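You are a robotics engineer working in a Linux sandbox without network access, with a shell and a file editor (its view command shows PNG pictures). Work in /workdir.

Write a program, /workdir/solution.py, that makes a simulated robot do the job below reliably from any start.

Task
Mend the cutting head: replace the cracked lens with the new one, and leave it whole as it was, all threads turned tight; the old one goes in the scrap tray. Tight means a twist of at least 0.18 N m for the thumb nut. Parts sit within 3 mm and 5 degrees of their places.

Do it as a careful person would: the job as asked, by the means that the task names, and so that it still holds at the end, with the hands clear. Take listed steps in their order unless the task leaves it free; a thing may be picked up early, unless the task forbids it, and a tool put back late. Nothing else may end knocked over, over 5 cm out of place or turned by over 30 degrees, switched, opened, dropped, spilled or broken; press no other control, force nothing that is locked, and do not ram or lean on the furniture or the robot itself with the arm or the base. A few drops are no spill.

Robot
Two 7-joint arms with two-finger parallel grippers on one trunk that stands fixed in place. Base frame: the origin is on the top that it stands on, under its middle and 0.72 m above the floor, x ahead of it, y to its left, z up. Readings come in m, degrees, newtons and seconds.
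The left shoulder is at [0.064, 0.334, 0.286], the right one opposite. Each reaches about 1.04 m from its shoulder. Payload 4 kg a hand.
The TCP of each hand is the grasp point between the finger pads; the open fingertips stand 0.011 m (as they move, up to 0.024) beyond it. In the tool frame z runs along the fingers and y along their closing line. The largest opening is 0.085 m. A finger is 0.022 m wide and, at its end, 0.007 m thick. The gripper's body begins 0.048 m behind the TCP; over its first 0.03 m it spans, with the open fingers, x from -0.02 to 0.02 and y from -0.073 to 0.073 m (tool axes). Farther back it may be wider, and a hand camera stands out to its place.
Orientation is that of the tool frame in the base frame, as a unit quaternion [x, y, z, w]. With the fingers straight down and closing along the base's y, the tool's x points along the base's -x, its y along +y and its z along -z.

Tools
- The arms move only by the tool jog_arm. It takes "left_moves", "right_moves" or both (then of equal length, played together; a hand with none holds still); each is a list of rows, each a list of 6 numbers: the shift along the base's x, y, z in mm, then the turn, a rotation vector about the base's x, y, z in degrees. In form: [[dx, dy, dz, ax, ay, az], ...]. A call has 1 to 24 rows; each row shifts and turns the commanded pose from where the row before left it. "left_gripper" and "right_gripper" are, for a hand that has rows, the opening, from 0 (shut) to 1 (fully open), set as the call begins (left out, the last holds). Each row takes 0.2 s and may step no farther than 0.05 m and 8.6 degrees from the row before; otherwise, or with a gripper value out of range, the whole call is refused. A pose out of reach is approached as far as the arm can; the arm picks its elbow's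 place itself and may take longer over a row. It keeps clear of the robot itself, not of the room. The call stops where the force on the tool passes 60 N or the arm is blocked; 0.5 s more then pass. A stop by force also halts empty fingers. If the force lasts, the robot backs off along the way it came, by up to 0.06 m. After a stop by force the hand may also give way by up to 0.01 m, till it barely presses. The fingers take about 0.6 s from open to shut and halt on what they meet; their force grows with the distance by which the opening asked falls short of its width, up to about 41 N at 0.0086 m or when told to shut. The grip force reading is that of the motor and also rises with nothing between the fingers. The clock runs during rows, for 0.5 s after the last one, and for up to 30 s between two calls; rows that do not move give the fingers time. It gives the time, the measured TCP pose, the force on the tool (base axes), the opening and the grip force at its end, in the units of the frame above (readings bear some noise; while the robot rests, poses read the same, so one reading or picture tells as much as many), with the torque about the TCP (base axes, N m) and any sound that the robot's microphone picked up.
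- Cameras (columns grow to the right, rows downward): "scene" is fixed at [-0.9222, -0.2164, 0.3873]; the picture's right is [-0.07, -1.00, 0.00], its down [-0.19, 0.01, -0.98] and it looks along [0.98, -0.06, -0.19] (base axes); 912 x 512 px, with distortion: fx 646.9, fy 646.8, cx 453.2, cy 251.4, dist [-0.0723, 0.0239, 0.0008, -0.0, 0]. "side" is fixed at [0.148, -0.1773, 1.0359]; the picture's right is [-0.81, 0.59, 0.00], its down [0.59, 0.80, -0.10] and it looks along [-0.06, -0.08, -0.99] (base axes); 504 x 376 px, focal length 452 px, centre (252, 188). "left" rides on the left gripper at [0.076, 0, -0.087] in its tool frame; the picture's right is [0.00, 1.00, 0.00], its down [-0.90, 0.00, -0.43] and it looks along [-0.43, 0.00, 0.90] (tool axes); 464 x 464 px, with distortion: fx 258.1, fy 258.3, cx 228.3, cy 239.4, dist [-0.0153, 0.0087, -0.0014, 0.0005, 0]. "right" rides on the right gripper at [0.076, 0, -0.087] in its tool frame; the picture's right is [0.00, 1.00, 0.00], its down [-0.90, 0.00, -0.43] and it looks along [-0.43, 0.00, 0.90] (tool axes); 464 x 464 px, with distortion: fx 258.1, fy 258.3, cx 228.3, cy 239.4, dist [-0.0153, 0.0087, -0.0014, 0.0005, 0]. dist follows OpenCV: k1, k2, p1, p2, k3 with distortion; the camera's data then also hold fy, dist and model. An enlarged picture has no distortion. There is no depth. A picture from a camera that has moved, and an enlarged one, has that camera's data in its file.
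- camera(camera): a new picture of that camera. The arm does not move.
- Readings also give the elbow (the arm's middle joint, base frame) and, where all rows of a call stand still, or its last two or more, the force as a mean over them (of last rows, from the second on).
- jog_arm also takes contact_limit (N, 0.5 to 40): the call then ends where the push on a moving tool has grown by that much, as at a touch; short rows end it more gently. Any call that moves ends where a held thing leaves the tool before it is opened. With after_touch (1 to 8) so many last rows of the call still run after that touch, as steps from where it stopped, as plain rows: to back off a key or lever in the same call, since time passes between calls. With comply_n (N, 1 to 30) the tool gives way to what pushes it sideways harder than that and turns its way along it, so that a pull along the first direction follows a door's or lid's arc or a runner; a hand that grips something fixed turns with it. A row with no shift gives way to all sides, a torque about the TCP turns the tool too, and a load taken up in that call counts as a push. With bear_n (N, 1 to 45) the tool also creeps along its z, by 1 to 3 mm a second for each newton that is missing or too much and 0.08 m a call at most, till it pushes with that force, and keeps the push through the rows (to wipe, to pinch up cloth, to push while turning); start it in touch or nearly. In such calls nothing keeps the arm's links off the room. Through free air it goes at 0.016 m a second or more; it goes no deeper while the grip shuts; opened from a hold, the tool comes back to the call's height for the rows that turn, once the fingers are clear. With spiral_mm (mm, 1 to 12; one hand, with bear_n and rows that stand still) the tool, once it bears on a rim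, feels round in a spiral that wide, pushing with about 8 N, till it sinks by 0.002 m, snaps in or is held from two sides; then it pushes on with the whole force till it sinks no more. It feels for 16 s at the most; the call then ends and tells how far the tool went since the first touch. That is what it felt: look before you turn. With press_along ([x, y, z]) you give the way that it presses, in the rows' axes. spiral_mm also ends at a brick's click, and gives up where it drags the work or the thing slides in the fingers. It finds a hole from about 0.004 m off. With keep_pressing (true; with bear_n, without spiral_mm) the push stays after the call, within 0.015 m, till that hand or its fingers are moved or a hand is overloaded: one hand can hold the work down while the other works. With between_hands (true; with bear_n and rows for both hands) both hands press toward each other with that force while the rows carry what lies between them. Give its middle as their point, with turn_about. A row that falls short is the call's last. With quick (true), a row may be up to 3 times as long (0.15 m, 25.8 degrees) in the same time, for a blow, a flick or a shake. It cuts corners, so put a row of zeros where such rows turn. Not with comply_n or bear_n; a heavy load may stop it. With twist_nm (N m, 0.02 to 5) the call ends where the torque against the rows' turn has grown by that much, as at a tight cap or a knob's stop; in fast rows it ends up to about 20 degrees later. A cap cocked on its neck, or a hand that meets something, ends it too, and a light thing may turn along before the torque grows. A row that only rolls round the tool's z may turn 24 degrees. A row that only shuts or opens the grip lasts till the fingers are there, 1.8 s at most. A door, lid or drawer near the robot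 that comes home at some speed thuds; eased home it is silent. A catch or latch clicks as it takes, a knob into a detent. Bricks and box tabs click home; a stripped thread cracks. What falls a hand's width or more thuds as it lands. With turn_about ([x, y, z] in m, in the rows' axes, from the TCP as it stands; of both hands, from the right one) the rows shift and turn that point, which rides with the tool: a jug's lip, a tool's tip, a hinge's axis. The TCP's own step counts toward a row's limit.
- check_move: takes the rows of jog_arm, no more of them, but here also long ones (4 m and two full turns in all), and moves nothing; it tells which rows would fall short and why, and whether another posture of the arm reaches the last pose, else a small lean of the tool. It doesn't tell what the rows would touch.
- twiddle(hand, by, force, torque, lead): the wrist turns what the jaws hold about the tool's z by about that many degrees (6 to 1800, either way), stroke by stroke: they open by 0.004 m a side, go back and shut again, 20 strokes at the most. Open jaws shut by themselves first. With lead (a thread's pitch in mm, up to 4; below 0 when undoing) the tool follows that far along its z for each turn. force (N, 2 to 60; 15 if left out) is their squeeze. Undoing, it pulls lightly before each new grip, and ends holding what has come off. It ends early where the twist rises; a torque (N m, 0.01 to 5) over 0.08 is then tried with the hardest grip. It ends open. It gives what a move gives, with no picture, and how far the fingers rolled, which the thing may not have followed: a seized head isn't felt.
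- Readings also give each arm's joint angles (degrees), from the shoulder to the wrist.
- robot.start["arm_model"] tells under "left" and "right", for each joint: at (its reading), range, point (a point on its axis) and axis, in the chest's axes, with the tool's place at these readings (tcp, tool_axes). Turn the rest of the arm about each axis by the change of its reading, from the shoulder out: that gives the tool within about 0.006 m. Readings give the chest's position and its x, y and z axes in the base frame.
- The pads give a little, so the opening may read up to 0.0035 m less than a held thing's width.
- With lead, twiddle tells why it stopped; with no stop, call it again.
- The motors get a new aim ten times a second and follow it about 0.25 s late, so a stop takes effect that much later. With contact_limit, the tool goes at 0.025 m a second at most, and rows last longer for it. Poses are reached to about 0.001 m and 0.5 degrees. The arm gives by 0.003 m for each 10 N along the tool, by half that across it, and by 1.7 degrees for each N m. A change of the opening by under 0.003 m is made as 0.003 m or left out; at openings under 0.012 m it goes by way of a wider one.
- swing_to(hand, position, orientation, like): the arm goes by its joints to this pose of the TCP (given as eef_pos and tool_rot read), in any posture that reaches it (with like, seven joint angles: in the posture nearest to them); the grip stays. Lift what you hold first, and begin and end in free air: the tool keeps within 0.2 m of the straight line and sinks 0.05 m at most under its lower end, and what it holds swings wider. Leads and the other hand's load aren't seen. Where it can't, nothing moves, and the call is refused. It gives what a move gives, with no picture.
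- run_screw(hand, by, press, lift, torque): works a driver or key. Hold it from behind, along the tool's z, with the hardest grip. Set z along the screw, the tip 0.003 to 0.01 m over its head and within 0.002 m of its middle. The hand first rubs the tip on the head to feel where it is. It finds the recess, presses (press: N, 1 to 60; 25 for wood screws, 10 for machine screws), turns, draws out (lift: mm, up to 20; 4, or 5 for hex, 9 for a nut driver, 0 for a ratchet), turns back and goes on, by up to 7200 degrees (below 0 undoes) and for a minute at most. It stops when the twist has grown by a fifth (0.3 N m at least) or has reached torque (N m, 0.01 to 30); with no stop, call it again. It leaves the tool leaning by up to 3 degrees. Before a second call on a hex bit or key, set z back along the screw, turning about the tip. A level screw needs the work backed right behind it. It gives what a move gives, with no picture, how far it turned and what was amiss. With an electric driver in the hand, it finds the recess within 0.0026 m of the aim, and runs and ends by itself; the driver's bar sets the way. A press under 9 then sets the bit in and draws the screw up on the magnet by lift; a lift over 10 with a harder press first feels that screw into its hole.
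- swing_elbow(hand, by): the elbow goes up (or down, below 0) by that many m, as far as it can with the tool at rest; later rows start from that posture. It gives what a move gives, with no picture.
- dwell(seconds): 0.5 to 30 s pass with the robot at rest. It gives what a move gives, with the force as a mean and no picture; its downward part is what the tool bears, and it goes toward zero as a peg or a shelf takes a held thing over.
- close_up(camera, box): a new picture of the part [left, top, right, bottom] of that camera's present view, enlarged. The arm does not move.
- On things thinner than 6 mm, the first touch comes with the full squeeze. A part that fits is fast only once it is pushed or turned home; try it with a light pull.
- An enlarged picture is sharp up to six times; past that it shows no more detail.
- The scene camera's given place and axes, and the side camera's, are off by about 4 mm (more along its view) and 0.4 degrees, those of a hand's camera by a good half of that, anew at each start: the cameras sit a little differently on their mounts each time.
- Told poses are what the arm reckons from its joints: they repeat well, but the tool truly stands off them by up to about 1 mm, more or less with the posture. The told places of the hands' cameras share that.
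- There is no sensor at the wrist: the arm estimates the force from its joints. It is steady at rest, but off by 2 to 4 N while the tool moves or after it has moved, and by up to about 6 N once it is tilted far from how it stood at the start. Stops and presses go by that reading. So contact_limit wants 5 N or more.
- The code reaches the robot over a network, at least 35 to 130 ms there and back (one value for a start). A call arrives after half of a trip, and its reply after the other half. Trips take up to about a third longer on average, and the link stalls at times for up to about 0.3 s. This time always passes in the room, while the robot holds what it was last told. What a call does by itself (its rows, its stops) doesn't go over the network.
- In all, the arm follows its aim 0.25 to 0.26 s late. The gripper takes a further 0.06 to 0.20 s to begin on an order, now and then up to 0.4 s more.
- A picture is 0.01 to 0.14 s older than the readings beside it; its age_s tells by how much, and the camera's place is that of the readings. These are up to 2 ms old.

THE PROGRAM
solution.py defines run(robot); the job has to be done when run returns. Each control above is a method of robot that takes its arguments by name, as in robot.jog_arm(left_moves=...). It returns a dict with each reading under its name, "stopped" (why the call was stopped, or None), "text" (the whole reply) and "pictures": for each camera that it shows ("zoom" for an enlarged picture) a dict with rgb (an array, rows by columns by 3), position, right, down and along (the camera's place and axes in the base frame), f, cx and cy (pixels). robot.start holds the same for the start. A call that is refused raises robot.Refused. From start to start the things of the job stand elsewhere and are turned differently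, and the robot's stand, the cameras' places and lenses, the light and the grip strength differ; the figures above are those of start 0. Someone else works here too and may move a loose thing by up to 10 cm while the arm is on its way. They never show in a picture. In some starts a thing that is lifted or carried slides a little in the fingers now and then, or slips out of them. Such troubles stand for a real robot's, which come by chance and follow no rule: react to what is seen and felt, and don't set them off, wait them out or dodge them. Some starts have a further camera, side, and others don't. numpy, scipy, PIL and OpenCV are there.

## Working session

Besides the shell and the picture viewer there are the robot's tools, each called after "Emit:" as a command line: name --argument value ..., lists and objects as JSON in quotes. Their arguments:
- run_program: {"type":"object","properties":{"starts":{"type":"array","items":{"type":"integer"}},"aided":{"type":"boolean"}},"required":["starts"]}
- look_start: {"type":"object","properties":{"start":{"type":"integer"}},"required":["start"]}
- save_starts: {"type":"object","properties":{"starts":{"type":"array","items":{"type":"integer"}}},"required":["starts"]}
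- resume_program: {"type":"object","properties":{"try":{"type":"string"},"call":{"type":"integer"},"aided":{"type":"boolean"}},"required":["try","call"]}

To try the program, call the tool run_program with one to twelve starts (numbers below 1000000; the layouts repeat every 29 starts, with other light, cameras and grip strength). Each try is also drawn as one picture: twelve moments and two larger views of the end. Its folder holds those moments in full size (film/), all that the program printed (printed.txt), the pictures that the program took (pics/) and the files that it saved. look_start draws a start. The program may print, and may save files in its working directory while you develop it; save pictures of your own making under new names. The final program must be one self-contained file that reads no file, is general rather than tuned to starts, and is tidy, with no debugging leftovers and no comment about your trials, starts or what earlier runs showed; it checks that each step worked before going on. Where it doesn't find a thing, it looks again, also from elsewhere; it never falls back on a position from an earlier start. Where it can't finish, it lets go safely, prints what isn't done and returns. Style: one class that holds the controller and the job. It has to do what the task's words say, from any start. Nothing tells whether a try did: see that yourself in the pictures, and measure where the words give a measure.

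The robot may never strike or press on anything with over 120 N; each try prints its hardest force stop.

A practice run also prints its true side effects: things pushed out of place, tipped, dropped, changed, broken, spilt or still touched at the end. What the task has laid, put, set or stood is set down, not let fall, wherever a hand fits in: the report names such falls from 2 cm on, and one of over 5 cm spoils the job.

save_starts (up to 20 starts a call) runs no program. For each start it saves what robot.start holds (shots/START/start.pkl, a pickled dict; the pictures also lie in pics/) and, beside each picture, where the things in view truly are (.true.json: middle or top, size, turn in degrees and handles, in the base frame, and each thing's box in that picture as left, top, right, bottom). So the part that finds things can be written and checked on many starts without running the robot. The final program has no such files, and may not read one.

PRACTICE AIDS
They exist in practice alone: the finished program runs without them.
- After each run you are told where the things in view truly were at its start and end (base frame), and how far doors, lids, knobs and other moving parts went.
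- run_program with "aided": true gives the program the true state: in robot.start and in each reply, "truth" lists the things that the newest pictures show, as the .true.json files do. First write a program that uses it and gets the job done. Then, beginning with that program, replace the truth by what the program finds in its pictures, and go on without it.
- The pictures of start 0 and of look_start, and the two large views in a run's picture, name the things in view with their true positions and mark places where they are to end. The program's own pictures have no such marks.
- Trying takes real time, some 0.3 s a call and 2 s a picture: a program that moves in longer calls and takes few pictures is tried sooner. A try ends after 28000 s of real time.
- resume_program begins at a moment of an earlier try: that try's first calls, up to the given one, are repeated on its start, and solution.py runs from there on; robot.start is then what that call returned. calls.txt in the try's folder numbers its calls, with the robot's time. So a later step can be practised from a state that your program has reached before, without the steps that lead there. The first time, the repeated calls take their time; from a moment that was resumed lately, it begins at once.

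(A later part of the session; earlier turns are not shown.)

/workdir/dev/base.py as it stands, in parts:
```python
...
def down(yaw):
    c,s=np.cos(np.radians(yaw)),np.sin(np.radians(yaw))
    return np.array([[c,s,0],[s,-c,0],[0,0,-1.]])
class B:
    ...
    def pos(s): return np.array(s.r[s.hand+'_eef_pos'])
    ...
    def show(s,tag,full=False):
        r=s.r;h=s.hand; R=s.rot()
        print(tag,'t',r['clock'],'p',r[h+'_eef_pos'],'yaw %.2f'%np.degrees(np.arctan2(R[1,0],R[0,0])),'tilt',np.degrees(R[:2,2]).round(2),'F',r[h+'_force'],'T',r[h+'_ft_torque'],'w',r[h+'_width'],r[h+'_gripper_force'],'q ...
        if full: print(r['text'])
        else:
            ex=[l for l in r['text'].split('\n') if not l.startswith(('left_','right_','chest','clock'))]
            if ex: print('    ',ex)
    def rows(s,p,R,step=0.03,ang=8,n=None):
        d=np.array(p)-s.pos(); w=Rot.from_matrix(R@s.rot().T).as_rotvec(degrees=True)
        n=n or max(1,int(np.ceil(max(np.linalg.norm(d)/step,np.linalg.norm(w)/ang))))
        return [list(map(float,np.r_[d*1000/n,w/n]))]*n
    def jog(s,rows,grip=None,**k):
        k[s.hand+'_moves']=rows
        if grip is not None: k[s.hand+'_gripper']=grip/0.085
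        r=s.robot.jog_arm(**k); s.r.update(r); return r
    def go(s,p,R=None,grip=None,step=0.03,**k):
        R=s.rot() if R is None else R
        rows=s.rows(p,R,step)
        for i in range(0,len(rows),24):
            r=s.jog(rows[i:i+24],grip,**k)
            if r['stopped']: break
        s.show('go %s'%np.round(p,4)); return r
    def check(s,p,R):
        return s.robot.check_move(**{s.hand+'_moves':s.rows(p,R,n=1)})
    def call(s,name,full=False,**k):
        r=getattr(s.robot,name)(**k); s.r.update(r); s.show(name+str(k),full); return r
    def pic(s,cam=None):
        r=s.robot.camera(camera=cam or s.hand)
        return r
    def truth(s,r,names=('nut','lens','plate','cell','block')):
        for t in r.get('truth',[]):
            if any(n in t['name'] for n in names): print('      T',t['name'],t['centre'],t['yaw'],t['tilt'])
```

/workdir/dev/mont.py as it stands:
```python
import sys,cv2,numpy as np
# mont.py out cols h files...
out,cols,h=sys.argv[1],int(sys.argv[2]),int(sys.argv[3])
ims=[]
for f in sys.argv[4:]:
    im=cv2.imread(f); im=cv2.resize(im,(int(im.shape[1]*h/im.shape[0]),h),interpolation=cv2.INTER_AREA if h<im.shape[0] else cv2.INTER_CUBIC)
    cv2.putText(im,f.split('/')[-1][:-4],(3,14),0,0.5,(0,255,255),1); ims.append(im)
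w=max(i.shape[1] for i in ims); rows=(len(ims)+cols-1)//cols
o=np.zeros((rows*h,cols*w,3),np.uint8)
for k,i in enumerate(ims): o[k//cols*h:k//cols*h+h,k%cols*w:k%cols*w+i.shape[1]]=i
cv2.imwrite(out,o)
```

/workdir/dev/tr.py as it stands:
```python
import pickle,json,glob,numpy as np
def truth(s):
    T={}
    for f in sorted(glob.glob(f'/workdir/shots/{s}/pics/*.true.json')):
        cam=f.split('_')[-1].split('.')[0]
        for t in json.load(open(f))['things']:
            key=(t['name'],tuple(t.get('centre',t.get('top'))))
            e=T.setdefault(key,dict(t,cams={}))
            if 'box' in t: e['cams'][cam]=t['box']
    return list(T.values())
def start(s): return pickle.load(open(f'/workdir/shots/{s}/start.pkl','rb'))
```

```bash
cd /workdir; cat dev/base.py > solution.py; cat >> solution.py <<'E'
def run(robot):
    b=B(robot,'left')
    C=np.array([0.1768,-0.2758]); u=np.array([1,-1])/2**.5; n=np.array([1,1])/2**.5
    b.go([0.25,-0.2,0.36],down(260))
    b.go([*C,0.25],down(-45))
    b.pic()
    for g in (0.085,0.06,0.045,0.0):
        b.go([*C,0.2],down(-45),grip=g)
        for off in (0.02,0.01,0.005,0,-0.005,-0.01,-0.02):
            t=time.time()
            print(g,off,b.check([*(C+off*n),0.06],down(-45))['text'][:150], round(time.time()-t,1))
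    b.go([*C,0.17],down(-45),grip=0.045)
    b.pic(); robot.close_up(camera='left',box=[116,116,348,348])
    N=C+0.034*u
    b.go([*N,0.16],down(-45))
    b.go([*N,0.131],down(-45),step=0.01)
    b.go([*N,0.131],down(-45),step=0.01)
    b.pic()
    b.call('twiddle',False,hand='left',by=-360,lead=-1.0)
    b.truth(b.pic(),['nut'])
    b.call('twiddle',False,hand='left',by=-1800,lead=-1.0)
    b.truth(b.pic(),['nut'])
E
```

```text
(no output)
```

Emit:
run_program --starts '[0]' --aided true

```text
start 0: the program ran to its end; ended at 143 s after 46 calls; force stops 0; side effects: none; picture: runs/005_start0/film.png
truly, at the start (base frame, m): new lens middle [0.023, -0.177, 0.006], turned 125.0 degrees; spacer plate middle [0.177, -0.276, 0.053], turned -45.0 degrees; window cell middle [0.177, -0.276, 0.064], turned -45.0 degrees; nozzle block middle [0.177, -0.276, 0.086], turned -45.0 degrees; thumb nut middle [0.153, -0.252, 0.101], turned -45.0 degrees; thumb nut middle [0.201, -0.3, 0.101], turned -45.0 degrees; cracked lens middle [0.177, -0.276, 0.042], turned -45.0 degrees; scrap top [0.308, -0.414, 0.004], turned -81.0 degrees; leaflet middle [0.275, 0.002, 0.133], turned -38.0 degrees; scrap tray middle [0.308, -0.414, 0.015], turned -81.0 degrees
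truly, at the end (base frame, m): new lens middle [0.023, -0.177, 0.006], turned 125.0 degrees; spacer plate middle [0.177, -0.276, 0.053], turned -45.0 degrees; window cell middle [0.177, -0.276, 0.064], turned -45.0 degrees; nozzle block middle [0.177, -0.276, 0.087], turned -45.0 degrees; thumb nut middle [0.153, -0.252, 0.101], turned -45.0 degrees; thumb nut middle [0.201, -0.3, 0.105], turned 95.0 degrees; cracked lens middle [0.177, -0.276, 0.042], turned -45.0 degrees; scrap top [0.308, -0.414, 0.004], turned -81.0 degrees; scrap tray middle [0.308, -0.414, 0.015], turned -81.0 degrees; leaflet middle [0.275, 0.002, 0.133], turned -38.0 degrees
ast pose f 0.3
go [ 0.1768 -0.2758  0.2   ] t 12.9 p [0.1768, -0.2752, 0.2002] yaw -45.03 tilt [ 0.11 -0.04] F [1.5, 0.2, 0.5] T [-0.07, 0.17, -0.27] w 0.0 27.9 q [88.5, 47.8, 23.1, 55.1, -17.1, 79.9, -24.3] stop None
     ["left joints allow a turn about the tool's z of: [70.0, -160.0]"]
0.0 0.02 every row is in reach 0.3
0.0 0.01 every row is in reach 0.2
0.0 0.005 every row is in reach 0.2
0.0 0 every row is in reach 0.2
0.0 -0.005 every row is in reach 0.2
0.0 -0.01 every row is in reach 0.2
0.0 -0.02 left hand would fall short: row 1 (row 1: the arm would meet the robot's body; short by 0.063 m and 0.0 degrees; no clear posture reaches the last pos 0.3
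go [ 0.1768 -0.2758  0.17  ] t 15.1 p [0.1769, -0.2765, 0.1704] yaw -45.03 tilt [-0.04 -0.11] F [-0.2, 0.7, 0.7] T [-0.16, 0.03, -0.1] w 0.0456 0.2 q [88.6, 49.2, 22.4, 58.0, -17.3, 75.6, -23.9] stop None
     ["left joints allow a turn about the tool's z of: [0.0, -140.0]"]
go [ 0.2008 -0.2998  0.16  ] t 16.4 p [0.2004, -0.2995, 0.1591] yaw -45.13 tilt [-0.11  0.04] F [-0.1, 1.0, 0.9] T [-0.12, -0.01, -0.04] w 0.0456 0.1 q [85.3, 54.1, 21.9, 49.5, -17.9, 79.1, -23.4] stop None
     ["left joints allow a turn about the tool's z of: [80.0, -160.0]"]
go [ 0.2008 -0.2998  0.131 ] t 17.7 p [0.2008, -0.2993, 0.132] yaw -45.13 tilt [ 0. -0.] F [-0.4, -0.1, 0.7] T [0.12, -0.05, 0.18] w 0.0456 0.0 q [85.4, 55.2, 21.4, 52.3, -18.1, 75.1, -22.9] stop None
     ["left joints allow a turn about the tool's z of: [90.0, -170.0]"]
go [ 0.2008 -0.2998  0.131 ] t 18.5 p [0.2008, -0.3001, 0.1302] yaw -44.56 tilt [ 0. -0.] F [-0.1, 0.7, 0.1] T [-0.17, -0.05, 0.07] w 0.0456 0.1 q [85.5, 55.5, 21.5, 52.1, -18.2, 75.1, -23.5] stop None
     ["left joints allow a turn about the tool's z of: [90.0, -170.0]"]
twiddle{'hand': 'left', 'by': -360, 'lead': -1.0} t 66.7 p [0.2014, -0.3002, 0.1321] yaw -45.65 tilt [0.39 0.33] F [0.0, -0.3, 0.2] T [-0.02, -0.07, 0.0] w 0.0384 0.0 q [80.3, 54.8, 7.6, 51.2, -5.9, 74.4, -28.7] stop None
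     ['fingers rolled: -360.0', 'strokes: 5']
      T thumb nut [0.153, -0.252, 0.101] -45.0 0
      T thumb nut [0.201, -0.3, 0.102] -45.0 0
twiddle{'hand': 'left', 'by': -1800, 'lead': -1.0} t 143.2 p [0.2012, -0.2992, 0.1344] yaw 94.62 tilt [-0.01  0.32] F [0.5, 0.9, 1.6] T [0.05, 0.08, -0.12] w 0.0384 0.1 q [86.7, 55.8, 25.2, 51.5, -21.1, 76.7, -161.3] stop None
     ['fingers rolled: -860.0', 'strokes: 6']
      T thumb nut [0.153, -0.252, 0.101] -45.0 0
      T thumb nut [0.201, -0.3, 0.105] 95.0 0
```

```bash
cd /workdir; cat runs/005_start0/printed.txt | sed 's/left hand would fall short: row 1 (row 1: //' | grep -v '^     ..left joints' | cut -c1-330
```

```text
go [ 0.25 -0.2   0.36] t 2.8 p [0.2501, -0.1996, 0.3598] yaw -99.90 tilt [0.01 0.16] F [-0.9, 0.7, -0.6] T [-0.03, -0.14, -0.03] w 0.0852 0.0 q [75.6, 36.9, 13.9, 44.9, -8.3, 99.1, 34.2] stop None
go [ 0.1768 -0.2758  0.25  ] t 4.9 p [0.1859, -0.2662, 0.2652] yaw -52.46 tilt [0.05 0.1 ] F [-0.7, 0.8, -0.3] T [-0.13, -0.26, -0.09] w 0.0852 0.1 q [86.0, 44.9, 21.1, 48.1, -14.7, 88.9, -18.0] stop None
     ['left hand out of reach, approached as far as the arm can: row 7 (row 7: the arm would meet the other arm; short by 0.02 m and 7.0 degrees)', "left joints allow a turn about the tool's z of: [210.0, -170.0]"]
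go [ 0.1768 -0.2758  0.2   ] t 5.9 p [0.1865, -0.2663, 0.2621] yaw -51.95 tilt [ 0. -0.] F [0.3, 0.1, 1.1] T [-0.1, -0.01, -0.01] w 0.0852 0.0 q [86.0, 45.0, 21.1, 48.6, -14.7, 88.5, -18.4] stop None
     ['left hand out of reach, approached as far as the arm can: row 1 (row 1: the arm would meet the other arm; short by 0.019 m and 2.0 degrees)', "left joints allow a turn about the tool's z of: [0.0, -150.0]"]
0.085 0.02 every row is in reach 0.2
0.085 0.01 every row is in reach 0.2
0.085 0.005 the arm would meet the other arm; short by 0.202 m and 7.0 degrees; another posture of the arm reaches the l 0.2
0.085 0 the arm would meet the other arm; short by 0.203 m and 7.0 degrees; no clear posture reaches the last pose f 0.2
0.085 -0.005 the arm would meet the other arm; short by 0.203 m and 7.0 degrees; no clear posture reaches the last pose f 0.2
0.085 -0.01 the arm would meet the other arm; short by 0.203 m and 7.0 degrees; no clear posture reaches the last pose f 0.2
0.085 -0.02 the arm would meet the other arm; short by 0.205 m and 7.0 degrees; no clear posture reaches the last pose f 0.2
go [ 0.1768 -0.2758  0.2   ] t 8.2 p [0.1864, -0.2663, 0.2621] yaw -51.95 tilt [ 0. -0.] F [0.1, -0.1, 0.9] T [-0.08, -0.04, 0.0] w 0.0605 0.0 q [86.0, 45.0, 21.2, 48.6, -14.7, 88.4, -18.4] stop None
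     ['left hand out of reach, approached as far as the arm can: row 1 (row 1: the arm would meet the other arm; short by 0.021 m and 2.0 degrees)', "left joints allow a turn about the tool's z of: [210.0, -170.0]"]
0.06 0.02 every row is in reach 0.2
0.06 0.01 every row is in reach 0.2
0.06 0.005 every row is in reach 0.2
0.06 0 every row is in reach 0.2
0.06 -0.005 the arm would meet the robot's body; short by 0.02 m and 1.0 degrees; no clear posture reaches the last pose 0.3
0.06 -0.01 the arm would meet the robot's body; short by 0.064 m and 2.0 degrees; no clear posture reaches the last pos 0.3
0.06 -0.02 the arm would meet the other arm; short by 0.164 m and 5.0 degrees; no clear posture reaches the last pose f 0.3
go [ 0.1768 -0.2758  0.2   ] t 10.4 p [0.18, -0.2723, 0.2227] yaw -47.80 tilt [0.05 0.1 ] F [-0.4, 1.6, -0.6] T [-0.3, -0.07, -0.17] w 0.0451 0.1 q [87.3, 46.7, 21.3, 52.7, -15.4, 83.0, -22.5] stop None
     ['left hand out of reach, approached as far as the arm can: row 3 (row 3: the arm would meet the other arm; short by 0.021 m and 2.0 degrees)', "left joints allow a turn about the tool's z of: [0.0, -140.0]"]
0.045 0.02 every row is in reach 0.6
0.045 0.01 every row is in reach 0.2
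0.045 0.005 every row is in reach 0.2
0.045 0 every row is in reach 0.2
0.045 -0.005 every row is in reach 0.2
0.045 -0.01 the arm would meet the robot's body; short by 0.061 m and 1.0 degrees; no clear posture reaches the last pos 0.3
0.045 -0.02 the arm would meet the other arm; short by 0.149 m and 2.0 degrees; no clear posture reaches the last pose f 0.3
go [ 0.1768 -0.2758  0.2   ] t 12.9 p [0.1768, -0.2752, 0.2002] yaw -45.03 tilt [ 0.11 -0.04] F [1.5, 0.2, 0.5] T [-0.07, 0.17, -0.27] w 0.0 27.9 q [88.5, 47.8, 23.1, 55.1, -17.1, 79.9, -24.3] stop None
0.0 0.02 every row is in reach 0.3
0.0 0.01 every row is in reach 0.2
0.0 0.005 every row is in reach 0.2
0.0 0 every row is in reach 0.2
0.0 -0.005 every row is in reach 0.2
0.0 -0.01 every row is in reach 0.2
0.0 -0.02 the arm would meet the robot's body; short by 0.063 m and 0.0 degrees; no clear posture reaches the last pos 0.3
go [ 0.1768 -0.2758  0.17  ] t 15.1 p [0.1769, -0.2765, 0.1704] yaw -45.03 tilt [-0.04 -0.11] F [-0.2, 0.7, 0.7] T [-0.16, 0.03, -0.1] w 0.0456 0.2 q [88.6, 49.2, 22.4, 58.0, -17.3, 75.6, -23.9] stop None
go [ 0.2008 -0.2998  0.16  ] t 16.4 p [0.2004, -0.2995, 0.1591] yaw -45.13 tilt [-0.11  0.04] F [-0.1, 1.0, 0.9] T [-0.12, -0.01, -0.04] w 0.0456 0.1 q [85.3, 54.1, 21.9, 49.5, -17.9, 79.1, -23.4] stop None
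go [ 0.2008 -0.2998  0.131 ] t 17.7 p [0.2008, -0.2993, 0.132] yaw -45.13 tilt [ 0. -0.] F [-0.4, -0.1, 0.7] T [0.12, -0.05, 0.18] w 0.0456 0.0 q [85.4, 55.2, 21.4, 52.3, -18.1, 75.1, -22.9] stop None
go [ 0.2008 -0.2998  0.131 ] t 18.5 p [0.2008, -0.3001, 0.1302] yaw -44.56 tilt [ 0. -0.] F [-0.1, 0.7, 0.1] T [-0.17, -0.05, 0.07] w 0.0456 0.1 q [85.5, 55.5, 21.5, 52.1, -18.2, 75.1, -23.5] stop None
twiddle{'hand': 'left', 'by': -360, 'lead': -1.0} t 66.7 p [0.2014, -0.3002, 0.1321] yaw -45.65 tilt [0.39 0.33] F [0.0, -0.3, 0.2] T [-0.02, -0.07, 0.0] w 0.0384 0.0 q [80.3, 54.8, 7.6, 51.2, -5.9, 74.4, -28.7] stop None
     ['fingers rolled: -360.0', 'strokes: 5']
      T thumb nut [0.153, -0.252, 0.101] -45.0 0
      T thumb nut [0.201, -0.3, 0.102] -45.0 0
twiddle{'hand': 'left', 'by': -1800, 'lead': -1.0} t 143.2 p [0.2012, -0.2992, 0.1344] yaw 94.62 tilt [-0.01  0.32] F [0.5, 0.9, 1.6] T [0.05, 0.08, -0.12] w 0.0384 0.1 q [86.7, 55.8, 25.2, 51.5, -21.1, 76.7, -161.3] stop None
     ['fingers rolled: -860.0', 'strokes: 6']
      T thumb nut [0.153, -0.252, 0.101] -45.0 0
      T thumb nut [0.201, -0.3, 0.105] 95.0 0
```

```bash
cd /workdir; ls runs/005_start0/pics/*.png; python3 dev/mont.py dev/a.png 3 464 $(ls runs/005_start0/pics/*.png | tail -6); tail -12 runs/005_start0/calls.txt
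```

```text
runs/005_start0/pics/000_left.png
runs/005_start0/pics/000_right.png
runs/005_start0/pics/000_scene.png
runs/005_start0/pics/000_side.png
runs/005_start0/pics/003_left.png
runs/005_start0/pics/039_left.png
runs/005_start0/pics/040_zoom.png
runs/005_start0/pics/045_left.png
runs/005_start0/pics/048_left.png
runs/005_start0/pics/051_left.png
35 14.0 s check_move
36 15.1 s jog_arm
37 15.2 s camera
38 15.4 s close_up
39 16.4 s jog_arm
40 17.7 s jog_arm
41 18.5 s jog_arm
42 18.7 s camera
43 66.7 s twiddle
44 66.8 s camera
45 143.2 s twiddle
46 143.3 s camera
```

View /workdir/dev/a.png

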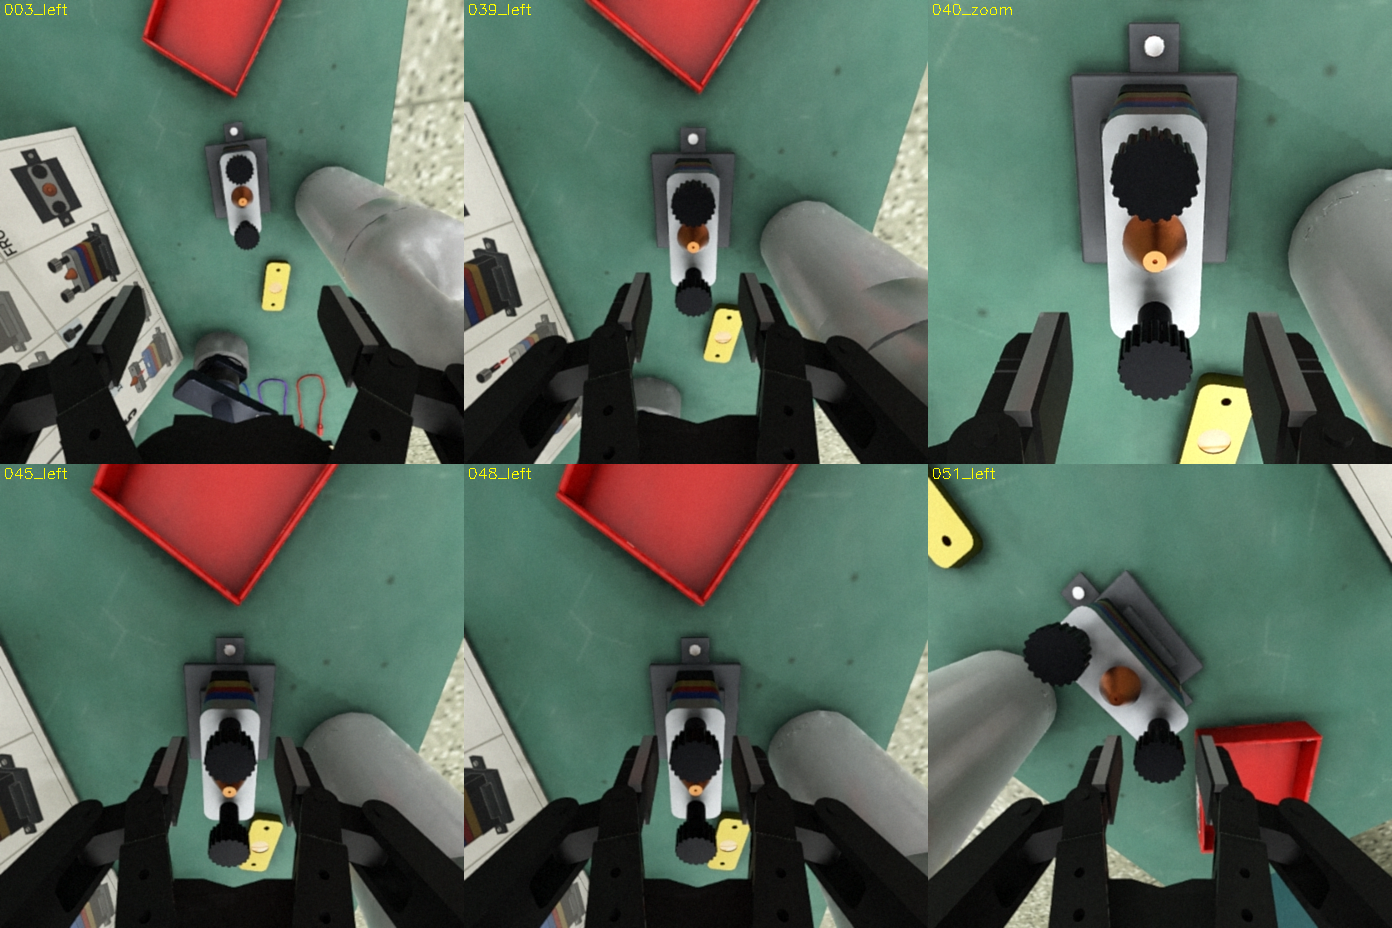

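```bash
cd /workdir; cat dev/base.py > solution.py; cat >> solution.py <<'E'
def run(robot):
    b=B(robot,'left'); b.call('dwell',seconds=0.5)
    C=np.array([0.1768,-0.2758]); u=np.array([1,-1])/2**.5; n=np.array([1,1])/2**.5
    for i in range(4):
        t=time.time()
        r=b.call('twiddle',False,hand='left',by=-1800,lead=-1.0); print('real',time.time()-t)
        b.truth(b.pic(),['nut'])
        if r['stopped']: break
    b.go(b.pos()+[0,0,0.02])
    b.truth(b.pic(),['nut'])
    robot.close_up(camera='left',box=[150,200,310,360])
    b.go(b.pos()+[*(n*0.05),0],down(-45))
    robot.close_up(camera='left',box=[150,150,400,400])
    for i in range(4):
        b.jog([[0,0,0,0,0,0]]); b.show('zero')
    for i in range(8):
        b.jog([[0.3,0,0,0,0,0]]); b.show('x+.3')
    for i in range(8):
        b.jog([[0,0.3,0,0,0,0]]); b.show('y+.3')
    for i in range(8):
        b.jog([[0,-0.3,0,0,0,0]]); b.show('y-.3')
    for i in range(5):
        b.jog([[0,0,0,0,0,0.2]]); b.show('yaw+.2')
    for i in range(5):
        b.jog([[0,0,0,0,0,-0.2]]); b.show('yaw-.2')
    for i in range(3):
        b.jog([[0,0,20,0,0,0]]); b.show('up')
        b.jog([[0,0,-20,0,0,0]]); b.show('dn')
    print('\n'*3+'.'*3000)
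E
sed -i 's/(.left_.,.right_.,.chest.,.clock.)/("left_","right_","chest","clock","left joints","right joints")/' solution.py dev/base.py; sed -i '$d' solution.py
```

```text
(no output)
```

Emit:
resume_program --try "005_start0" --call 46 --aided true

```text
start 0: the program ran to its end; ended at 292 s after 54 calls; force stops 0; side effects: ch nut1 is still touched; picture: runs/006_start0/film.png
truly, at the start (base frame, m): new lens middle [0.023, -0.177, 0.006], turned 125.0 degrees; spacer plate middle [0.177, -0.276, 0.053], turned -45.0 degrees; window cell middle [0.177, -0.276, 0.064], turned -45.0 degrees; nozzle block middle [0.177, -0.276, 0.086], turned -45.0 degrees; thumb nut middle [0.153, -0.252, 0.101], turned -45.0 degrees; thumb nut middle [0.201, -0.3, 0.101], turned -45.0 degrees; cracked lens middle [0.177, -0.276, 0.042], turned -45.0 degrees; scrap top [0.308, -0.414, 0.004], turned -81.0 degrees; leaflet middle [0.275, 0.002, 0.133], turned -38.0 degrees; scrap tray middle [0.308, -0.414, 0.015], turned -81.0 degrees
truly, at the end (base frame, m): new lens middle [0.023, -0.177, 0.006], turned 125.0 degrees; spacer plate middle [0.177, -0.276, 0.053], turned -45.0 degrees; window cell middle [0.177, -0.276, 0.064], turned -45.0 degrees; nozzle block middle [0.177, -0.276, 0.087], turned -45.0 degrees; thumb nut middle [0.153, -0.252, 0.101], turned -45.0 degrees; thumb nut middle [0.241, -0.265, 0.132], turned -44.0 degrees; cracked lens middle [0.177, -0.276, 0.042], turned -45.0 degrees; scrap top [0.308, -0.414, 0.004], turned -81.0 degrees; scrap tray middle [0.308, -0.414, 0.015], turned -81.0 degrees; leaflet middle [0.275, 0.002, 0.133], turned -38.0 degrees
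0.17  0.19] F [-0.4, 0.8, -0.4] T [-0.15, -0.01, -0.23] w 0.0259 41.0 q [70.0, 49.7, -7.1, 56.4, 5.5, 74.3, -31.6] stop None
yaw+.2 t 281.6 p [0.2397, -0.2639, 0.1634] yaw -44.05 tilt [-0.17  0.19] F [-0.4, 0.7, -0.4] T [-0.14, -0.05, -0.09] w 0.0259 40.7 q [70.0, 49.7, -7.0, 56.4, 5.4, 74.3, -32.1] stop None
yaw+.2 t 282.4 p [0.2398, -0.2639, 0.1634] yaw -44.05 tilt [-0.17  0.19] F [-0.5, 0.7, -0.4] T [-0.13, -0.08, -0.09] w 0.0259 40.6 q [70.0, 49.7, -7.0, 56.4, 5.4, 74.3, -32.0] stop None
yaw-.2 t 283.3 p [0.2398, -0.2639, 0.1634] yaw -44.05 tilt [-0.17  0.19] F [-0.4, 0.8, -0.4] T [-0.14, -0.06, -0.1] w 0.0259 41.1 q [70.0, 49.7, -7.0, 56.4, 5.4, 74.3, -32.0] stop None
yaw-.2 t 284.1 p [0.2398, -0.2639, 0.1634] yaw -44.52 tilt [-0.17  0.19] F [-0.7, 1.2, -0.1] T [-0.19, -0.13, -0.04] w 0.0259 40.5 q [70.0, 49.8, -7.1, 56.4, 5.5, 74.3, -31.6] stop None
yaw-.2 t 285.0 p [0.2398, -0.2639, 0.1633] yaw -44.52 tilt [-0.17  0.19] F [-0.7, 1.1, 0.0] T [-0.19, -0.12, -0.04] w 0.0259 40.9 q [70.0, 49.8, -7.1, 56.4, 5.5, 74.3, -31.6] stop None
yaw-.2 t 285.8 p [0.2398, -0.2639, 0.1633] yaw -44.52 tilt [-0.17  0.19] F [-0.7, 1.1, 0.0] T [-0.19, -0.14, -0.04] w 0.0259 40.5 q [70.0, 49.8, -7.1, 56.4, 5.5, 74.3, -31.6] stop None
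yaw-.2 t 286.7 p [0.2398, -0.2639, 0.1632] yaw -45.03 tilt [-0.06  0.15] F [-1.2, 0.7, -0.7] T [-0.14, -0.21, 0.02] w 0.0259 40.7 q [69.9, 49.8, -7.2, 56.4, 5.6, 74.3, -31.2] stop None
up t 287.6 p [0.2402, -0.264, 0.1826] yaw -45.03 tilt [-0.06  0.15] F [-0.4, 0.9, 0.9] T [-0.09, -0.14, 0.05] w 0.0259 40.9 q [70.0, 49.0, -7.3, 54.4, 5.5, 77.1, -31.0] stop None
dn t 288.5 p [0.2399, -0.2641, 0.1638] yaw -45.03 tilt [-0.06  0.15] F [0.5, 0.7, 0.2] T [-0.06, 0.06, -0.11] w 0.0259 41.3 q [70.0, 49.7, -7.2, 56.4, 5.6, 74.3, -31.2] stop None
up t 289.4 p [0.2397, -0.2641, 0.1833] yaw -45.03 tilt [-0.06  0.15] F [0.1, 0.7, -0.6] T [-0.21, 0.06, -0.19] w 0.0259 40.6 q [70.0, 49.0, -7.3, 54.3, 5.5, 77.2, -31.0] stop None
dn t 290.2 p [0.2402, -0.2647, 0.1643] yaw -45.03 tilt [-0.11  0.04] F [0.7, 1.1, 1.0] T [-0.17, 0.12, -0.08] w 0.0259 40.8 q [70.0, 49.8, -7.2, 56.2, 5.6, 74.4, -31.2] stop None
up t 291.1 p [0.24, -0.2644, 0.1832] yaw -45.03 tilt [-0.06  0.15] F [-0.2, 0.0, 0.0] T [-0.11, -0.03, -0.13] w 0.0259 41.1 q [70.0, 49.0, -7.3, 54.3, 5.5, 77.2, -31.0] stop None
dn t 292.1 p [0.2407, -0.2642, 0.1629] yaw -45.03 tilt [-0.06  0.15] F [-0.7, 1.4, 1.0] T [-0.34, -0.27, -0.04] w 0.0259 41.2 q [69.9, 49.8, -7.2, 56.3, 5.6, 74.3, -31.1] stop None
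```

```bash
cd /workdir; d=$(ls -d runs/* | tail -1); cat $d/printed.txt | sed 's/ T \[[^]]*\]//; s/stop None//' | head -45 | cut -c1-230;  python3 dev/mont.py dev/a.png 3 464 $(ls $d/pics/*.png | tail -3)
```

```text
dwell{'seconds': 0.5} t 144.5 p [0.2012, -0.2994, 0.1346] yaw 94.62 tilt [-0.01  0.32] F [0.5, 0.9, 1.7] w 0.0384 0.1 q [86.7, 55.8, 25.2, 51.5, -21.1, 76.7, -161.3] 
twiddle{'hand': 'left', 'by': -1800, 'lead': -1.0} t 214.0 p [0.2014, -0.3, 0.1365] yaw 94.14 tilt [-0.64 -0.35] F [-0.7, 1.9, 0.9] w 0.0384 0.0 q [85.4, 55.1, 22.3, 51.9, -19.5, 75.8, -161.3] 
     ['fingers rolled: -720.0', 'strokes: 5']
real 90.48170495033264
      T thumb nut [0.153, -0.252, 0.101] -45.0 0
      T thumb nut [0.201, -0.3, 0.107] 95.0 0
twiddle{'hand': 'left', 'by': -1800, 'lead': -1.0} t 248.4 p [0.2015, -0.3002, 0.1429] yaw 94.46 tilt [-0.07 -0.25] F [0.1, 0.8, 1.3] w 0.0259 40.7 q [85.7, 54.8, 22.6, 51.3, -19.0, 76.6, -162.2] stop it has come off its thread an
     ['fingers rolled: -360.0', 'strokes: 3', 'stopped: it has come off its thread and is still held']
real 44.44027352333069
      T thumb nut [0.153, -0.252, 0.101] -45.0 0
      T thumb nut [0.201, -0.3, 0.112] 95.0 1
go [ 0.2015 -0.3002  0.1629] t 249.4 p [0.2022, -0.3001, 0.1631] yaw 94.46 tilt [-0.08 -0.08] F [-0.6, -0.1, -1.4] w 0.0259 41.0 q [85.4, 54.0, 22.7, 49.1, -18.7, 79.6, -162.6] 
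      T thumb nut [0.153, -0.252, 0.101] -45.0 0
      T thumb nut [0.201, -0.3, 0.133] 95.0 1
go [ 0.2376 -0.2647  0.1631] t 254.0 p [0.2376, -0.2638, 0.1636] yaw -45.03 tilt [-0.17  0.19] F [-0.8, -0.7, 0.1] w 0.0259 40.6 q [70.1, 49.6, -7.2, 56.7, 5.6, 74.1, -31.3] 
zero t 255.0 p [0.2376, -0.264, 0.1633] yaw -45.03 tilt [-0.17  0.19] F [-0.1, -0.8, -0.1] w 0.0259 40.8 q [70.2, 49.6, -7.2, 56.6, 5.6, 74.2, -31.4] 
zero t 255.8 p [0.2376, -0.264, 0.1634] yaw -45.03 tilt [-0.17  0.19] F [0.0, -0.9, 0.0] w 0.0259 40.9 q [70.2, 49.6, -7.2, 56.6, 5.6, 74.2, -31.4] 
zero t 256.7 p [0.2376, -0.264, 0.1634] yaw -45.03 tilt [-0.17  0.19] F [-0.1, -0.9, -0.2] w 0.0259 41.0 q [70.2, 49.6, -7.2, 56.6, 5.6, 74.2, -31.4] 
zero t 257.5 p [0.2376, -0.264, 0.1634] yaw -45.03 tilt [-0.17  0.19] F [-0.1, -0.9, 0.0] w 0.0259 40.6 q [70.2, 49.6, -7.2, 56.6, 5.6, 74.2, -31.4] 
x+.3 t 258.4 p [0.2376, -0.264, 0.1634] yaw -45.03 tilt [-0.17  0.19] F [-0.1, -0.8, -0.1] w 0.0259 40.4 q [70.2, 49.6, -7.2, 56.6, 5.6, 74.2, -31.4] 
x+.3 t 259.2 p [0.2386, -0.264, 0.1635] yaw -45.03 tilt [-0.17  0.19] F [-0.6, -0.1, -1.2] w 0.0259 40.8 q [70.1, 49.7, -7.2, 56.5, 5.6, 74.2, -31.3] 
x+.3 t 260.1 p [0.2385, -0.264, 0.1635] yaw -45.03 tilt [-0.17  0.19] F [-0.6, -0.2, -1.0] w 0.0259 40.6 q [70.1, 49.7, -7.2, 56.5, 5.6, 74.2, -31.3] 
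x+.3 t 260.9 p [0.2385, -0.264, 0.1635] yaw -45.03 tilt [-0.17  0.19] F [-0.5, -0.2, -1.2] w 0.0259 41.0 q [70.1, 49.7, -7.2, 56.5, 5.6, 74.2, -31.3] 
x+.3 t 261.8 p [0.2397, -0.2642, 0.1636] yaw -45.03 tilt [-0.17  0.19] F [-1.5, 0.3, -1.4] w 0.0259 40.8 q [70.0, 49.8, -7.2, 56.4, 5.6, 74.3, -31.2] 
x+.3 t 262.6 p [0.2395, -0.2642, 0.1634] yaw -45.03 tilt [-0.17  0.19] F [-1.5, 0.2, -1.3] w 0.0259 40.7 q [70.0, 49.8, -7.2, 56.4, 5.6, 74.3, -31.2] 
x+.3 t 263.5 p [0.2395, -0.2642, 0.1635] yaw -45.03 tilt [-0.17  0.19] F [-1.5, 0.3, -1.3] w 0.0259 40.7 q [70.0, 49.7, -7.2, 56.4, 5.6, 74.3, -31.2] 
x+.3 t 264.3 p [0.2406, -0.2641, 0.1637] yaw -45.03 tilt [-0.17  0.19] F [-0.4, 0.3, -0.8] w 0.0259 40.8 q [69.9, 49.8, -7.2, 56.3, 5.6, 74.4, -31.1] 
y+.3 t 265.2 p [0.2406, -0.264, 0.1634] yaw -45.03 tilt [-0.17  0.19] F [-0.4, 0.3, -0.8] w 0.0259 40.8 q [69.9, 49.8, -7.2, 56.3, 5.6, 74.3, -31.1] 
y+.3 t 266.1 p [0.2405, -0.263, 0.163] yaw -45.03 tilt [-0.17  0.19] F [-0.7, 1.4, -0.1] w 0.0259 40.6 q [69.9, 49.7, -7.2, 56.7, 5.6, 74.1, -31.1] 
y+.3 t 266.9 p [0.2405, -0.2631, 0.1631] yaw -45.03 tilt [-0.17  0.19] F [-0.7, 1.4, -0.1] w 0.0259 41.2 q [69.9, 49.7, -7.2, 56.6, 5.6, 74.2, -31.1] 
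y+.3 t 267.8 p [0.2405, -0.2631, 0.1631] yaw -45.03 tilt [-0.17  0.19] F [-0.6, 1.3, -0.1] w 0.0259 40.9 q [69.9, 49.7, -7.2, 56.6, 5.6, 74.2, -31.1] 
y+.3 t 268.6 p [0.2405, -0.2631, 0.1631] yaw -45.03 tilt [-0.17  0.19] F [-0.6, 1.4, -0.1] w 0.0259 40.7 q [69.9, 49.7, -7.2, 56.6, 5.6, 74.2, -31.1] 
y+.3 t 269.4 p [0.2396, -0.2622, 0.1631] yaw -45.03 tilt [-0.17  0.19] F [-0.5, 0.9, -0.6] w 0.0259 41.0 q [69.9, 49.5, -7.2, 57.1, 5.6, 73.9, -31.2] 
y+.3 t 270.3 p [0.2397, -0.2622, 0.163] yaw -45.03 tilt [-0.17  0.19] F [-0.5, 0.8, -0.5] w 0.0259 40.3 q [69.9, 49.5, -7.2, 57.0, 5.6, 73.9, -31.2] 
y+.3 t 271.2 p [0.2397, -0.2622, 0.163] yaw -45.03 tilt [-0.17  0.19] F [-0.4, 0.8, -0.5] w 0.0259 41.2 q [69.9, 49.5, -7.2, 57.0, 5.6, 73.9, -31.2] 
y-.3 t 272.0 p [0.2397, -0.2622, 0.163] yaw -45.03 tilt [-0.17  0.19] F [-0.5, 0.9, -0.6] w 0.0259 40.4 q [69.9, 49.5, -7.2, 57.0, 5.6, 73.9, -31.2] 
y-.3 t 272.9 p [0.2397, -0.2622, 0.163] yaw -45.03 tilt [-0.17  0.19] F [-0.5, 0.9, -0.5] w 0.0259 40.7 q [69.9, 49.5, -7.2, 57.0, 5.6, 73.9, -31.2] 
y-.3 t 273.8 p [0.2397, -0.2622, 0.163] yaw -45.03 tilt [-0.17  0.19] F [-0.5, 0.8, -0.5] w 0.0259 40.8 q [69.9, 49.5, -7.2, 57.0, 5.6, 73.9, -31.2] 
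y-.3 t 274.6 p [0.2399, -0.2633, 0.1635] yaw -45.03 tilt [-0.17  0.19] F [-1.1, 0.5, -0.4] w 0.0259 40.6 q [69.9, 49.6, -7.2, 56.7, 5.6, 74.2, -31.2] 
y-.3 t 275.5 p [0.2399, -0.2629, 0.1634] yaw -45.03 tilt [-0.17  0.19] F [-0.3, 0.6, -0.1] w 0.0259 41.1 q [69.9, 49.6, -7.2, 56.8, 5.6, 74.1, -31.2] 
y-.3 t 276.3 p [0.2398, -0.2637, 0.1633] yaw -45.03 tilt [-0.17  0.19] F [-0.4, 0.6, -0.5] w 0.0259 40.8 q [70.0, 49.7, -7.2, 56.5, 5.6, 74.3, -31.2] 
y-.3 t 277.2 p [0.2401, -0.2636, 0.1635] yaw -45.03 tilt [-0.17  0.19] F [-0.4, 0.2, -0.4] w 0.0259 40.4 q [69.9, 49.7, -7.2, 56.6, 5.6, 74.2, -31.2] 
y-.3 t 278.0 p [0.2397, -0.2642, 0.1636] yaw -45.03 tilt [-0.17  0.19] F [-0.3, 1.0, -1.0] w 0.0259 40.4 q [70.0, 49.8, -7.2, 56.2, 5.6, 74.4, -31.2] 
yaw+.2 t 278.9 p [0.2398, -0.2639, 0.1636] yaw -45.03 tilt [-0.17  0.19] F [0.0, 0.7, -0.9] w 0.0259 40.4 q [70.0, 49.8, -7.2, 56.4, 5.6, 74.3, -31.1] 
yaw+.2 t 279.7 p [0.2397, -0.2639, 0.1635] yaw -44.52 tilt [-0.17  0.19] F [-0.5, 0.8, -0.3] w 0.0259 40.7 q [70.0, 49.8, -7.1, 56.4, 5.5, 74.3, -31.6] 
```

View /workdir/dev/a.png

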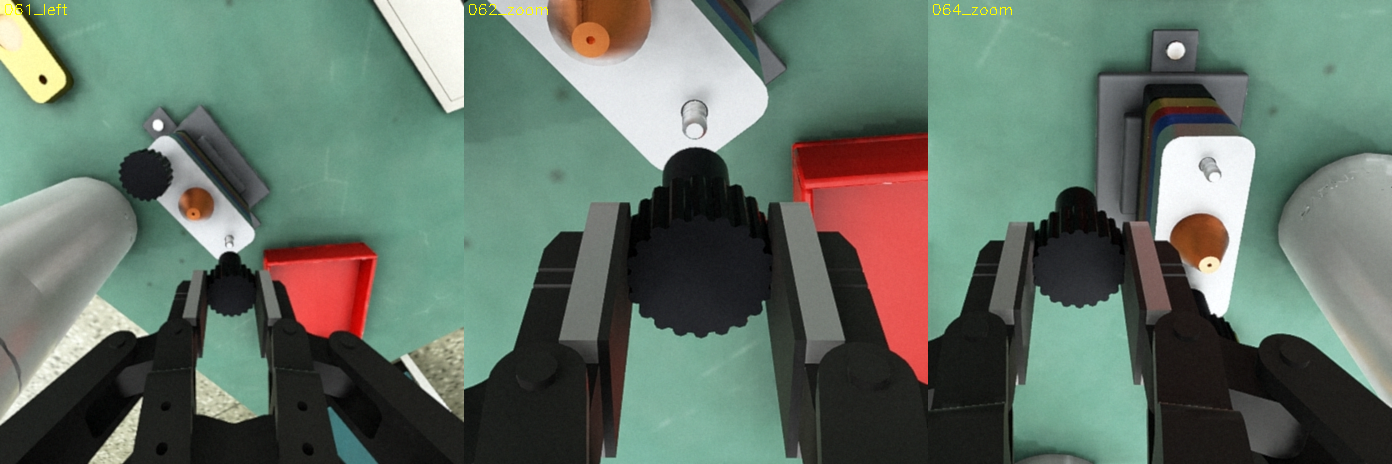

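```bash
cd /workdir; cat > dev/kin.py <<'E'
from scipy.optimize import least_squares
def fk(model,chest,q):
    R=np.eye(3); t=np.zeros(3); pts=[]
    for a,p,ax,qi in zip(model['at'],model['point'],model['axis'],q):
        p=np.array(p); pts.append(R@p+t+chest)
        Ri=Rot.from_rotvec(np.array(ax)*np.radians(qi-a)).as_matrix()
        t=t+R@(p-Ri@p); R=R@Ri
    return R@np.array(model['tcp'])+t+chest, R@np.array(model['tool_axes']).T, np.array(pts)
E
cd dev; cat base.py kin.py > t.py; cat >> t.py <<'E'
from tr import *
np.set_printoptions(precision=4,suppress=True)
d=start(0); ch=np.array(d['chest position'])
print(fk(d['arm_model']['left'],ch,[70.2, 49.6, -7.2, 56.6, 5.6, 74.2, -31.4])[:2])
for h in ('left','right'):
  for s in (0,9):
    m=start(s)['arm_model'][h]
    p,R,P=fk(m,ch,[0]*7); print(h,p,R.ravel());
  print(P)
  for q in ([30,0,0,90,0,90,0],[0,20,0,70,0,90,0],[0,0,30,90,0,90,0],[0,0,0,90,30,90,0],[0,0,0,90,0,90,30]):
    p,R,P=fk(m,ch,q); print(q,p,R[:,0],R[:,2])
for s in range(29):
    d=start(s); print(s,d['left_joint angles'],d['right_joint angles'],d['left_tool_rot']==d['right_tool_rot']==[0,1,0,0])
E
python3 t.py
```

```text
(array([ 0.2372, -0.2645,  0.1642]), array([[ 0.7068, -0.7074, -0.002 ],
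       [-0.7074, -0.7068,  0.0013],
       [-0.0024,  0.0005, -1.    ]]))
left [0.0601 0.3286 1.3306] [-1.      0.0001 -0.     -0.0001 -1.      0.     -0.      0.      1.    ]
left [0.0599 0.3286 1.3305] [-1.      0.0001 -0.0003 -0.0001 -1.     -0.0001 -0.0003 -0.0001  1.    ]
[[0.06   0.33   0.1576]
 [0.06   0.3354 0.2859]
 [0.06   0.3417 0.4964]
 [0.0599 0.3353 0.7066]
 [0.0599 0.329  0.915 ]
 [0.0599 0.3288 1.021 ]
 [0.0599 0.3286 1.1884]]
[30, 0, 0, 90, 0, 90, 0] [0.3315 0.1717 0.3972] [ 0.866  -0.5     0.0001] [ 0.0002  0.     -1.    ]
[0, 20, 0, 70, 0, 90, 0] [0.5182 0.3286 0.3718] [1.     0.     0.0001] [ 0.0001  0.0001 -1.    ]
[0, 0, 30, 90, 0, 90, 0] [0.3387 0.4876 0.3972] [0.866  0.5    0.0001] [ 0.0001  0.0001 -1.    ]
[0, 0, 0, 90, 30, 90, 0] [0.3743 0.4835 0.4385] [ 1.     -0.0001  0.0002] [ 0.0002  0.5001 -0.866 ]
[0, 0, 0, 90, 0, 90, 30] [0.3743 0.3287 0.3972] [ 0.866  -0.5     0.0001] [ 0.0001  0.0001 -1.    ]
right [ 0.06   -0.3285  1.3306] [-1.      0.      0.     -0.     -1.     -0.0001  0.     -0.0001  1.    ]
right [ 0.0599 -0.3286  1.3305] [-1.     -0.0002  0.      0.0002 -1.     -0.0001  0.     -0.0001  1.    ]
[[ 0.06   -0.33    0.1576]
 [ 0.06   -0.3354  0.2859]
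 [ 0.06   -0.3417  0.4963]
 [ 0.06   -0.3354  0.7066]
 [ 0.0599 -0.3289  0.9151]
 [ 0.0599 -0.3288  1.021 ]
 [ 0.0599 -0.3286  1.1884]]
[30, 0, 0, 90, 0, 90, 0] [ 0.3315 -0.1717  0.3972] [ 0.866  0.5   -0.   ] [-0. -0. -1.]
[0, 20, 0, 70, 0, 90, 0] [ 0.5182 -0.3286  0.3718] [ 1.      0.0001 -0.    ] [-0. -0. -1.]
[0, 0, 30, 90, 0, 90, 0] [ 0.3388 -0.4875  0.3972] [ 0.8661 -0.4999 -0.    ] [-0.      0.0001 -1.    ]
[0, 0, 0, 90, 30, 90, 0] [ 0.3743 -0.4835  0.4385] [ 1.     -0.     -0.0001] [-0.0001 -0.5    -0.866 ]
[0, 0, 0, 90, 0, 90, 30] [ 0.3743 -0.3286  0.3972] [ 0.866  0.5   -0.   ] [-0. -0. -1.]
0 [42.1, 33.3, -0.3, 45.9, 0.2, 100.8, 137.7] [-31.2, 22.3, 11.6, 80.8, -4.5, 77.4, -137.1] True
1 [-21.4, 22.7, 24.9, 76.1, -9.4, 83.1, -134.3] [46.5, 21.4, -0.6, 76.8, 0.2, 81.8, 132.8] False
2 [40.0, 30.7, -0.7, 50.4, 0.4, 98.9, 139.5] [-5.0, 2.9, 24.5, 90.9, -1.3, 86.4, -150.4] False
3 [44.9, 36.8, 0.5, 39.5, -0.3, 103.7, 135.5] [-12.4, 19.3, 28.8, 86.1, -9.4, 77.1, -138.1] False
4 [-10.7, 5.5, 17.4, 86.6, -1.7, 88.1, -151.9] [46.5, 21.4, -0.1, 80.6, 0.0, 78.1, 133.4] False
5 [-0.6, 9.4, 29.0, 100.0, -4.8, 71.8, -149.3] [50.8, 22.9, 3.4, 70.9, -1.2, 86.1, 132.4] False
6 [37.1, 43.8, 0.4, 42.9, -0.3, 93.3, 143.1] [41.2, 16.8, 78.0, 85.7, -16.5, 90.7, -143.9] False
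7 [39.4, 47.7, -0.3, 32.6, 0.2, 99.6, 140.6] [0.4, 5.8, 34.2, 88.4, -3.3, 86.8, -146.1] False
8 [120.6, -25.7, 77.1, 93.1, 24.9, 92.6, 136.3] [7.5, 23.4, -32.9, 85.7, 13.0, 74.6, 138.4] False
9 [-48.2, 30.3, -79.6, 92.5, 30.1, 82.5, 145.9] [38.8, 18.3, -6.0, 87.8, 1.9, 74.0, 134.9] False
10 [29.5, 40.8, -11.7, 50.4, 7.6, 89.3, 141.5] [12.9, 6.8, 41.4, 96.5, -4.6, 78.4, -150.8] False
11 [40.9, 31.7, -1.3, 53.7, 0.7, 94.5, 138.0] [-8.8, 9.0, 26.5, 93.0, -4.1, 78.9, -144.2] False
12 [38.2, 45.0, 0.8, 40.9, -0.6, 94.1, 142.3] [16.7, 11.0, 49.9, 94.3, -8.5, 78.6, -145.5] False
13 [53.2, 27.5, 1.3, 64.2, -0.7, 88.4, 128.1] [41.3, 23.7, 81.6, 99.2, -23.8, 78.1, -135.5] False
14 [44.3, 50.3, 9.8, 33.6, -7.6, 96.6, 141.2] [-9.7, 5.5, 24.9, 94.7, -2.3, 80.4, -145.3] False
15 [41.3, 32.9, -1.5, 46.6, 0.8, 100.5, 137.6] [4.4, 7.6, 36.1, 88.4, -4.4, 85.5, -148.2] False
16 [38.3, 46.2, -1.2, 37.6, 0.9, 96.2, 141.1] [-6.1, 15.6, 33.5, 92.2, -8.8, 74.9, -139.1] False
17 [44.8, 33.6, 4.1, 49.6, -2.3, 96.9, 138.3] [-21.9, 23.8, 22.4, 80.7, -9.1, 77.2, -135.4] False
18 [42.3, 33.5, -0.2, 45.5, 0.1, 101.0, 137.5] [4.0, 7.6, 35.9, 91.0, -4.5, 82.8, -147.7] False
19 [39.5, 29.6, 0.0, 52.7, 0.0, 97.7, 140.5] [-1.5, 22.0, 38.9, 87.9, -14.1, 75.0, -138.0] False
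20 [-31.1, 22.8, 12.0, 83.2, -4.8, 74.5, -136.5] [49.6, 24.3, 0.6, 76.0, -0.3, 79.7, 131.0] False
21 [42.4, 33.6, -0.2, 45.3, 0.1, 101.1, 137.4] [3.0, 8.3, 36.0, 97.5, -5.0, 75.8, -146.1] False
22 [38.3, 45.5, 0.3, 38.7, -0.2, 95.8, 142.0] [15.6, 11.4, 48.8, 96.7, -8.9, 75.9, -145.2] True
23 [47.8, 37.5, 3.1, 48.7, -1.9, 93.7, 134.6] [-26.0, 23.6, 21.8, 73.7, -8.6, 84.2, -132.9] False
24 [47.6, 37.2, 3.1, 52.8, -1.9, 90.1, 134.8] [-13.0, 14.0, 30.5, 79.6, -7.2, 88.2, -137.1] False
25 [45.1, 37.1, 0.6, 39.0, -0.4, 103.9, 135.2] [-2.2, 18.4, 36.2, 89.4, -11.1, 75.9, -140.3] False
26 [40.3, 31.3, -1.1, 49.3, 0.6, 99.4, 138.9] [-9.3, 10.3, 29.1, 84.1, -5.0, 87.0, -141.7] False
27 [42.9, 34.1, -0.1, 44.4, 0.1, 101.5, 137.1] [-1.4, 21.4, 38.8, 89.5, -13.7, 73.9, -137.9] True
28 [-7.5, 2.0, 18.4, 93.1, -0.6, 85.0, -154.1] [48.4, 26.1, -1.5, 81.9, 0.7, 72.0, 130.1] True
```

```bash
cd /workdir; cat dev/base.py dev/kin.py > solution.py; cd dev; python3 -c "
from tr import *
L=[]
for s in range(29):
    T={t['name']:t for t in truth(s)}
    if T['cracked lens']['centre'][1]<0: L.append((s,*T['new lens']['centre'][:2],T['new lens']['yaw']))
print('LENS=',L)
" >> ../solution.py; cd ..; cat >> solution.py <<'E'
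def short(t):
    return 'ok' if 'every row' in t else t[t.find('(')+1:][:200]
def run(robot):
    b=B(robot,'left'); M=robot.start['arm_model']; ch=np.array(robot.start['chest position'])
    C=np.array([0.1768,-0.2758]); u=np.array([1,-1])/2**.5; n=np.array([1,1])/2**.5
    b.go([0.25,-0.15,0.36],down(260),grip=0.048)
    b.go([0.2,-0.2,0.2],down(-80),grip=0.048)
    def path(*W):
        p=b.pos(); y=-80; rows=[]
        for q,yaw in W:
            rows.append([*map(float,(np.array(q)-p)*1000),0,0,float(yaw-y)]); p=np.array(q); y=yaw
        return short(robot.check_move(left_moves=rows)['text'])
    for q in ([25,-25,110,90,-23,82,-100],[-90,10,0,80,0,90,-100],[-155,25,-65,80,23,90,-100],):
        p,R,_=fk(M['right'],ch,q)
        try:
            r=robot.swing_to(hand='right',position=p.tolist(),orientation=Rot.from_matrix(R).as_quat().tolist(),like=q)
            print('PARK',q,p.round(3),r['right_joint angles'],r['clock'],r['stopped'])
        except robot.Refused as e: print('refused',e); continue
        for yaw in (-45,-225):
          for off in (0,-0.005,-0.01):
            print(yaw,off,path(([*(C+off*n),0.25],yaw),([*(C+off*n),0.06],yaw))[:80])
        for sg in (1,-1):
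            N=[*(C+sg*0.034*u),0.131]
            print('nut',sg,path((N,-80),*[(N,y) for y in range(-70,100,10)])[:70],'|',path((N,-80),*[(N,y) for y in range(-90,-260,-10)])[:70])
    for s,x,y,yaw in LENS:
        yaw=(yaw+80+90)%180-90-80
        for yw in (yaw, yaw+180 if yaw<-80 else yaw-180):
            print(s,x,y,yw,path(([x,y,0.14],yw),([x,y,0.025],yw)))
E
```

```text
(no output)
```

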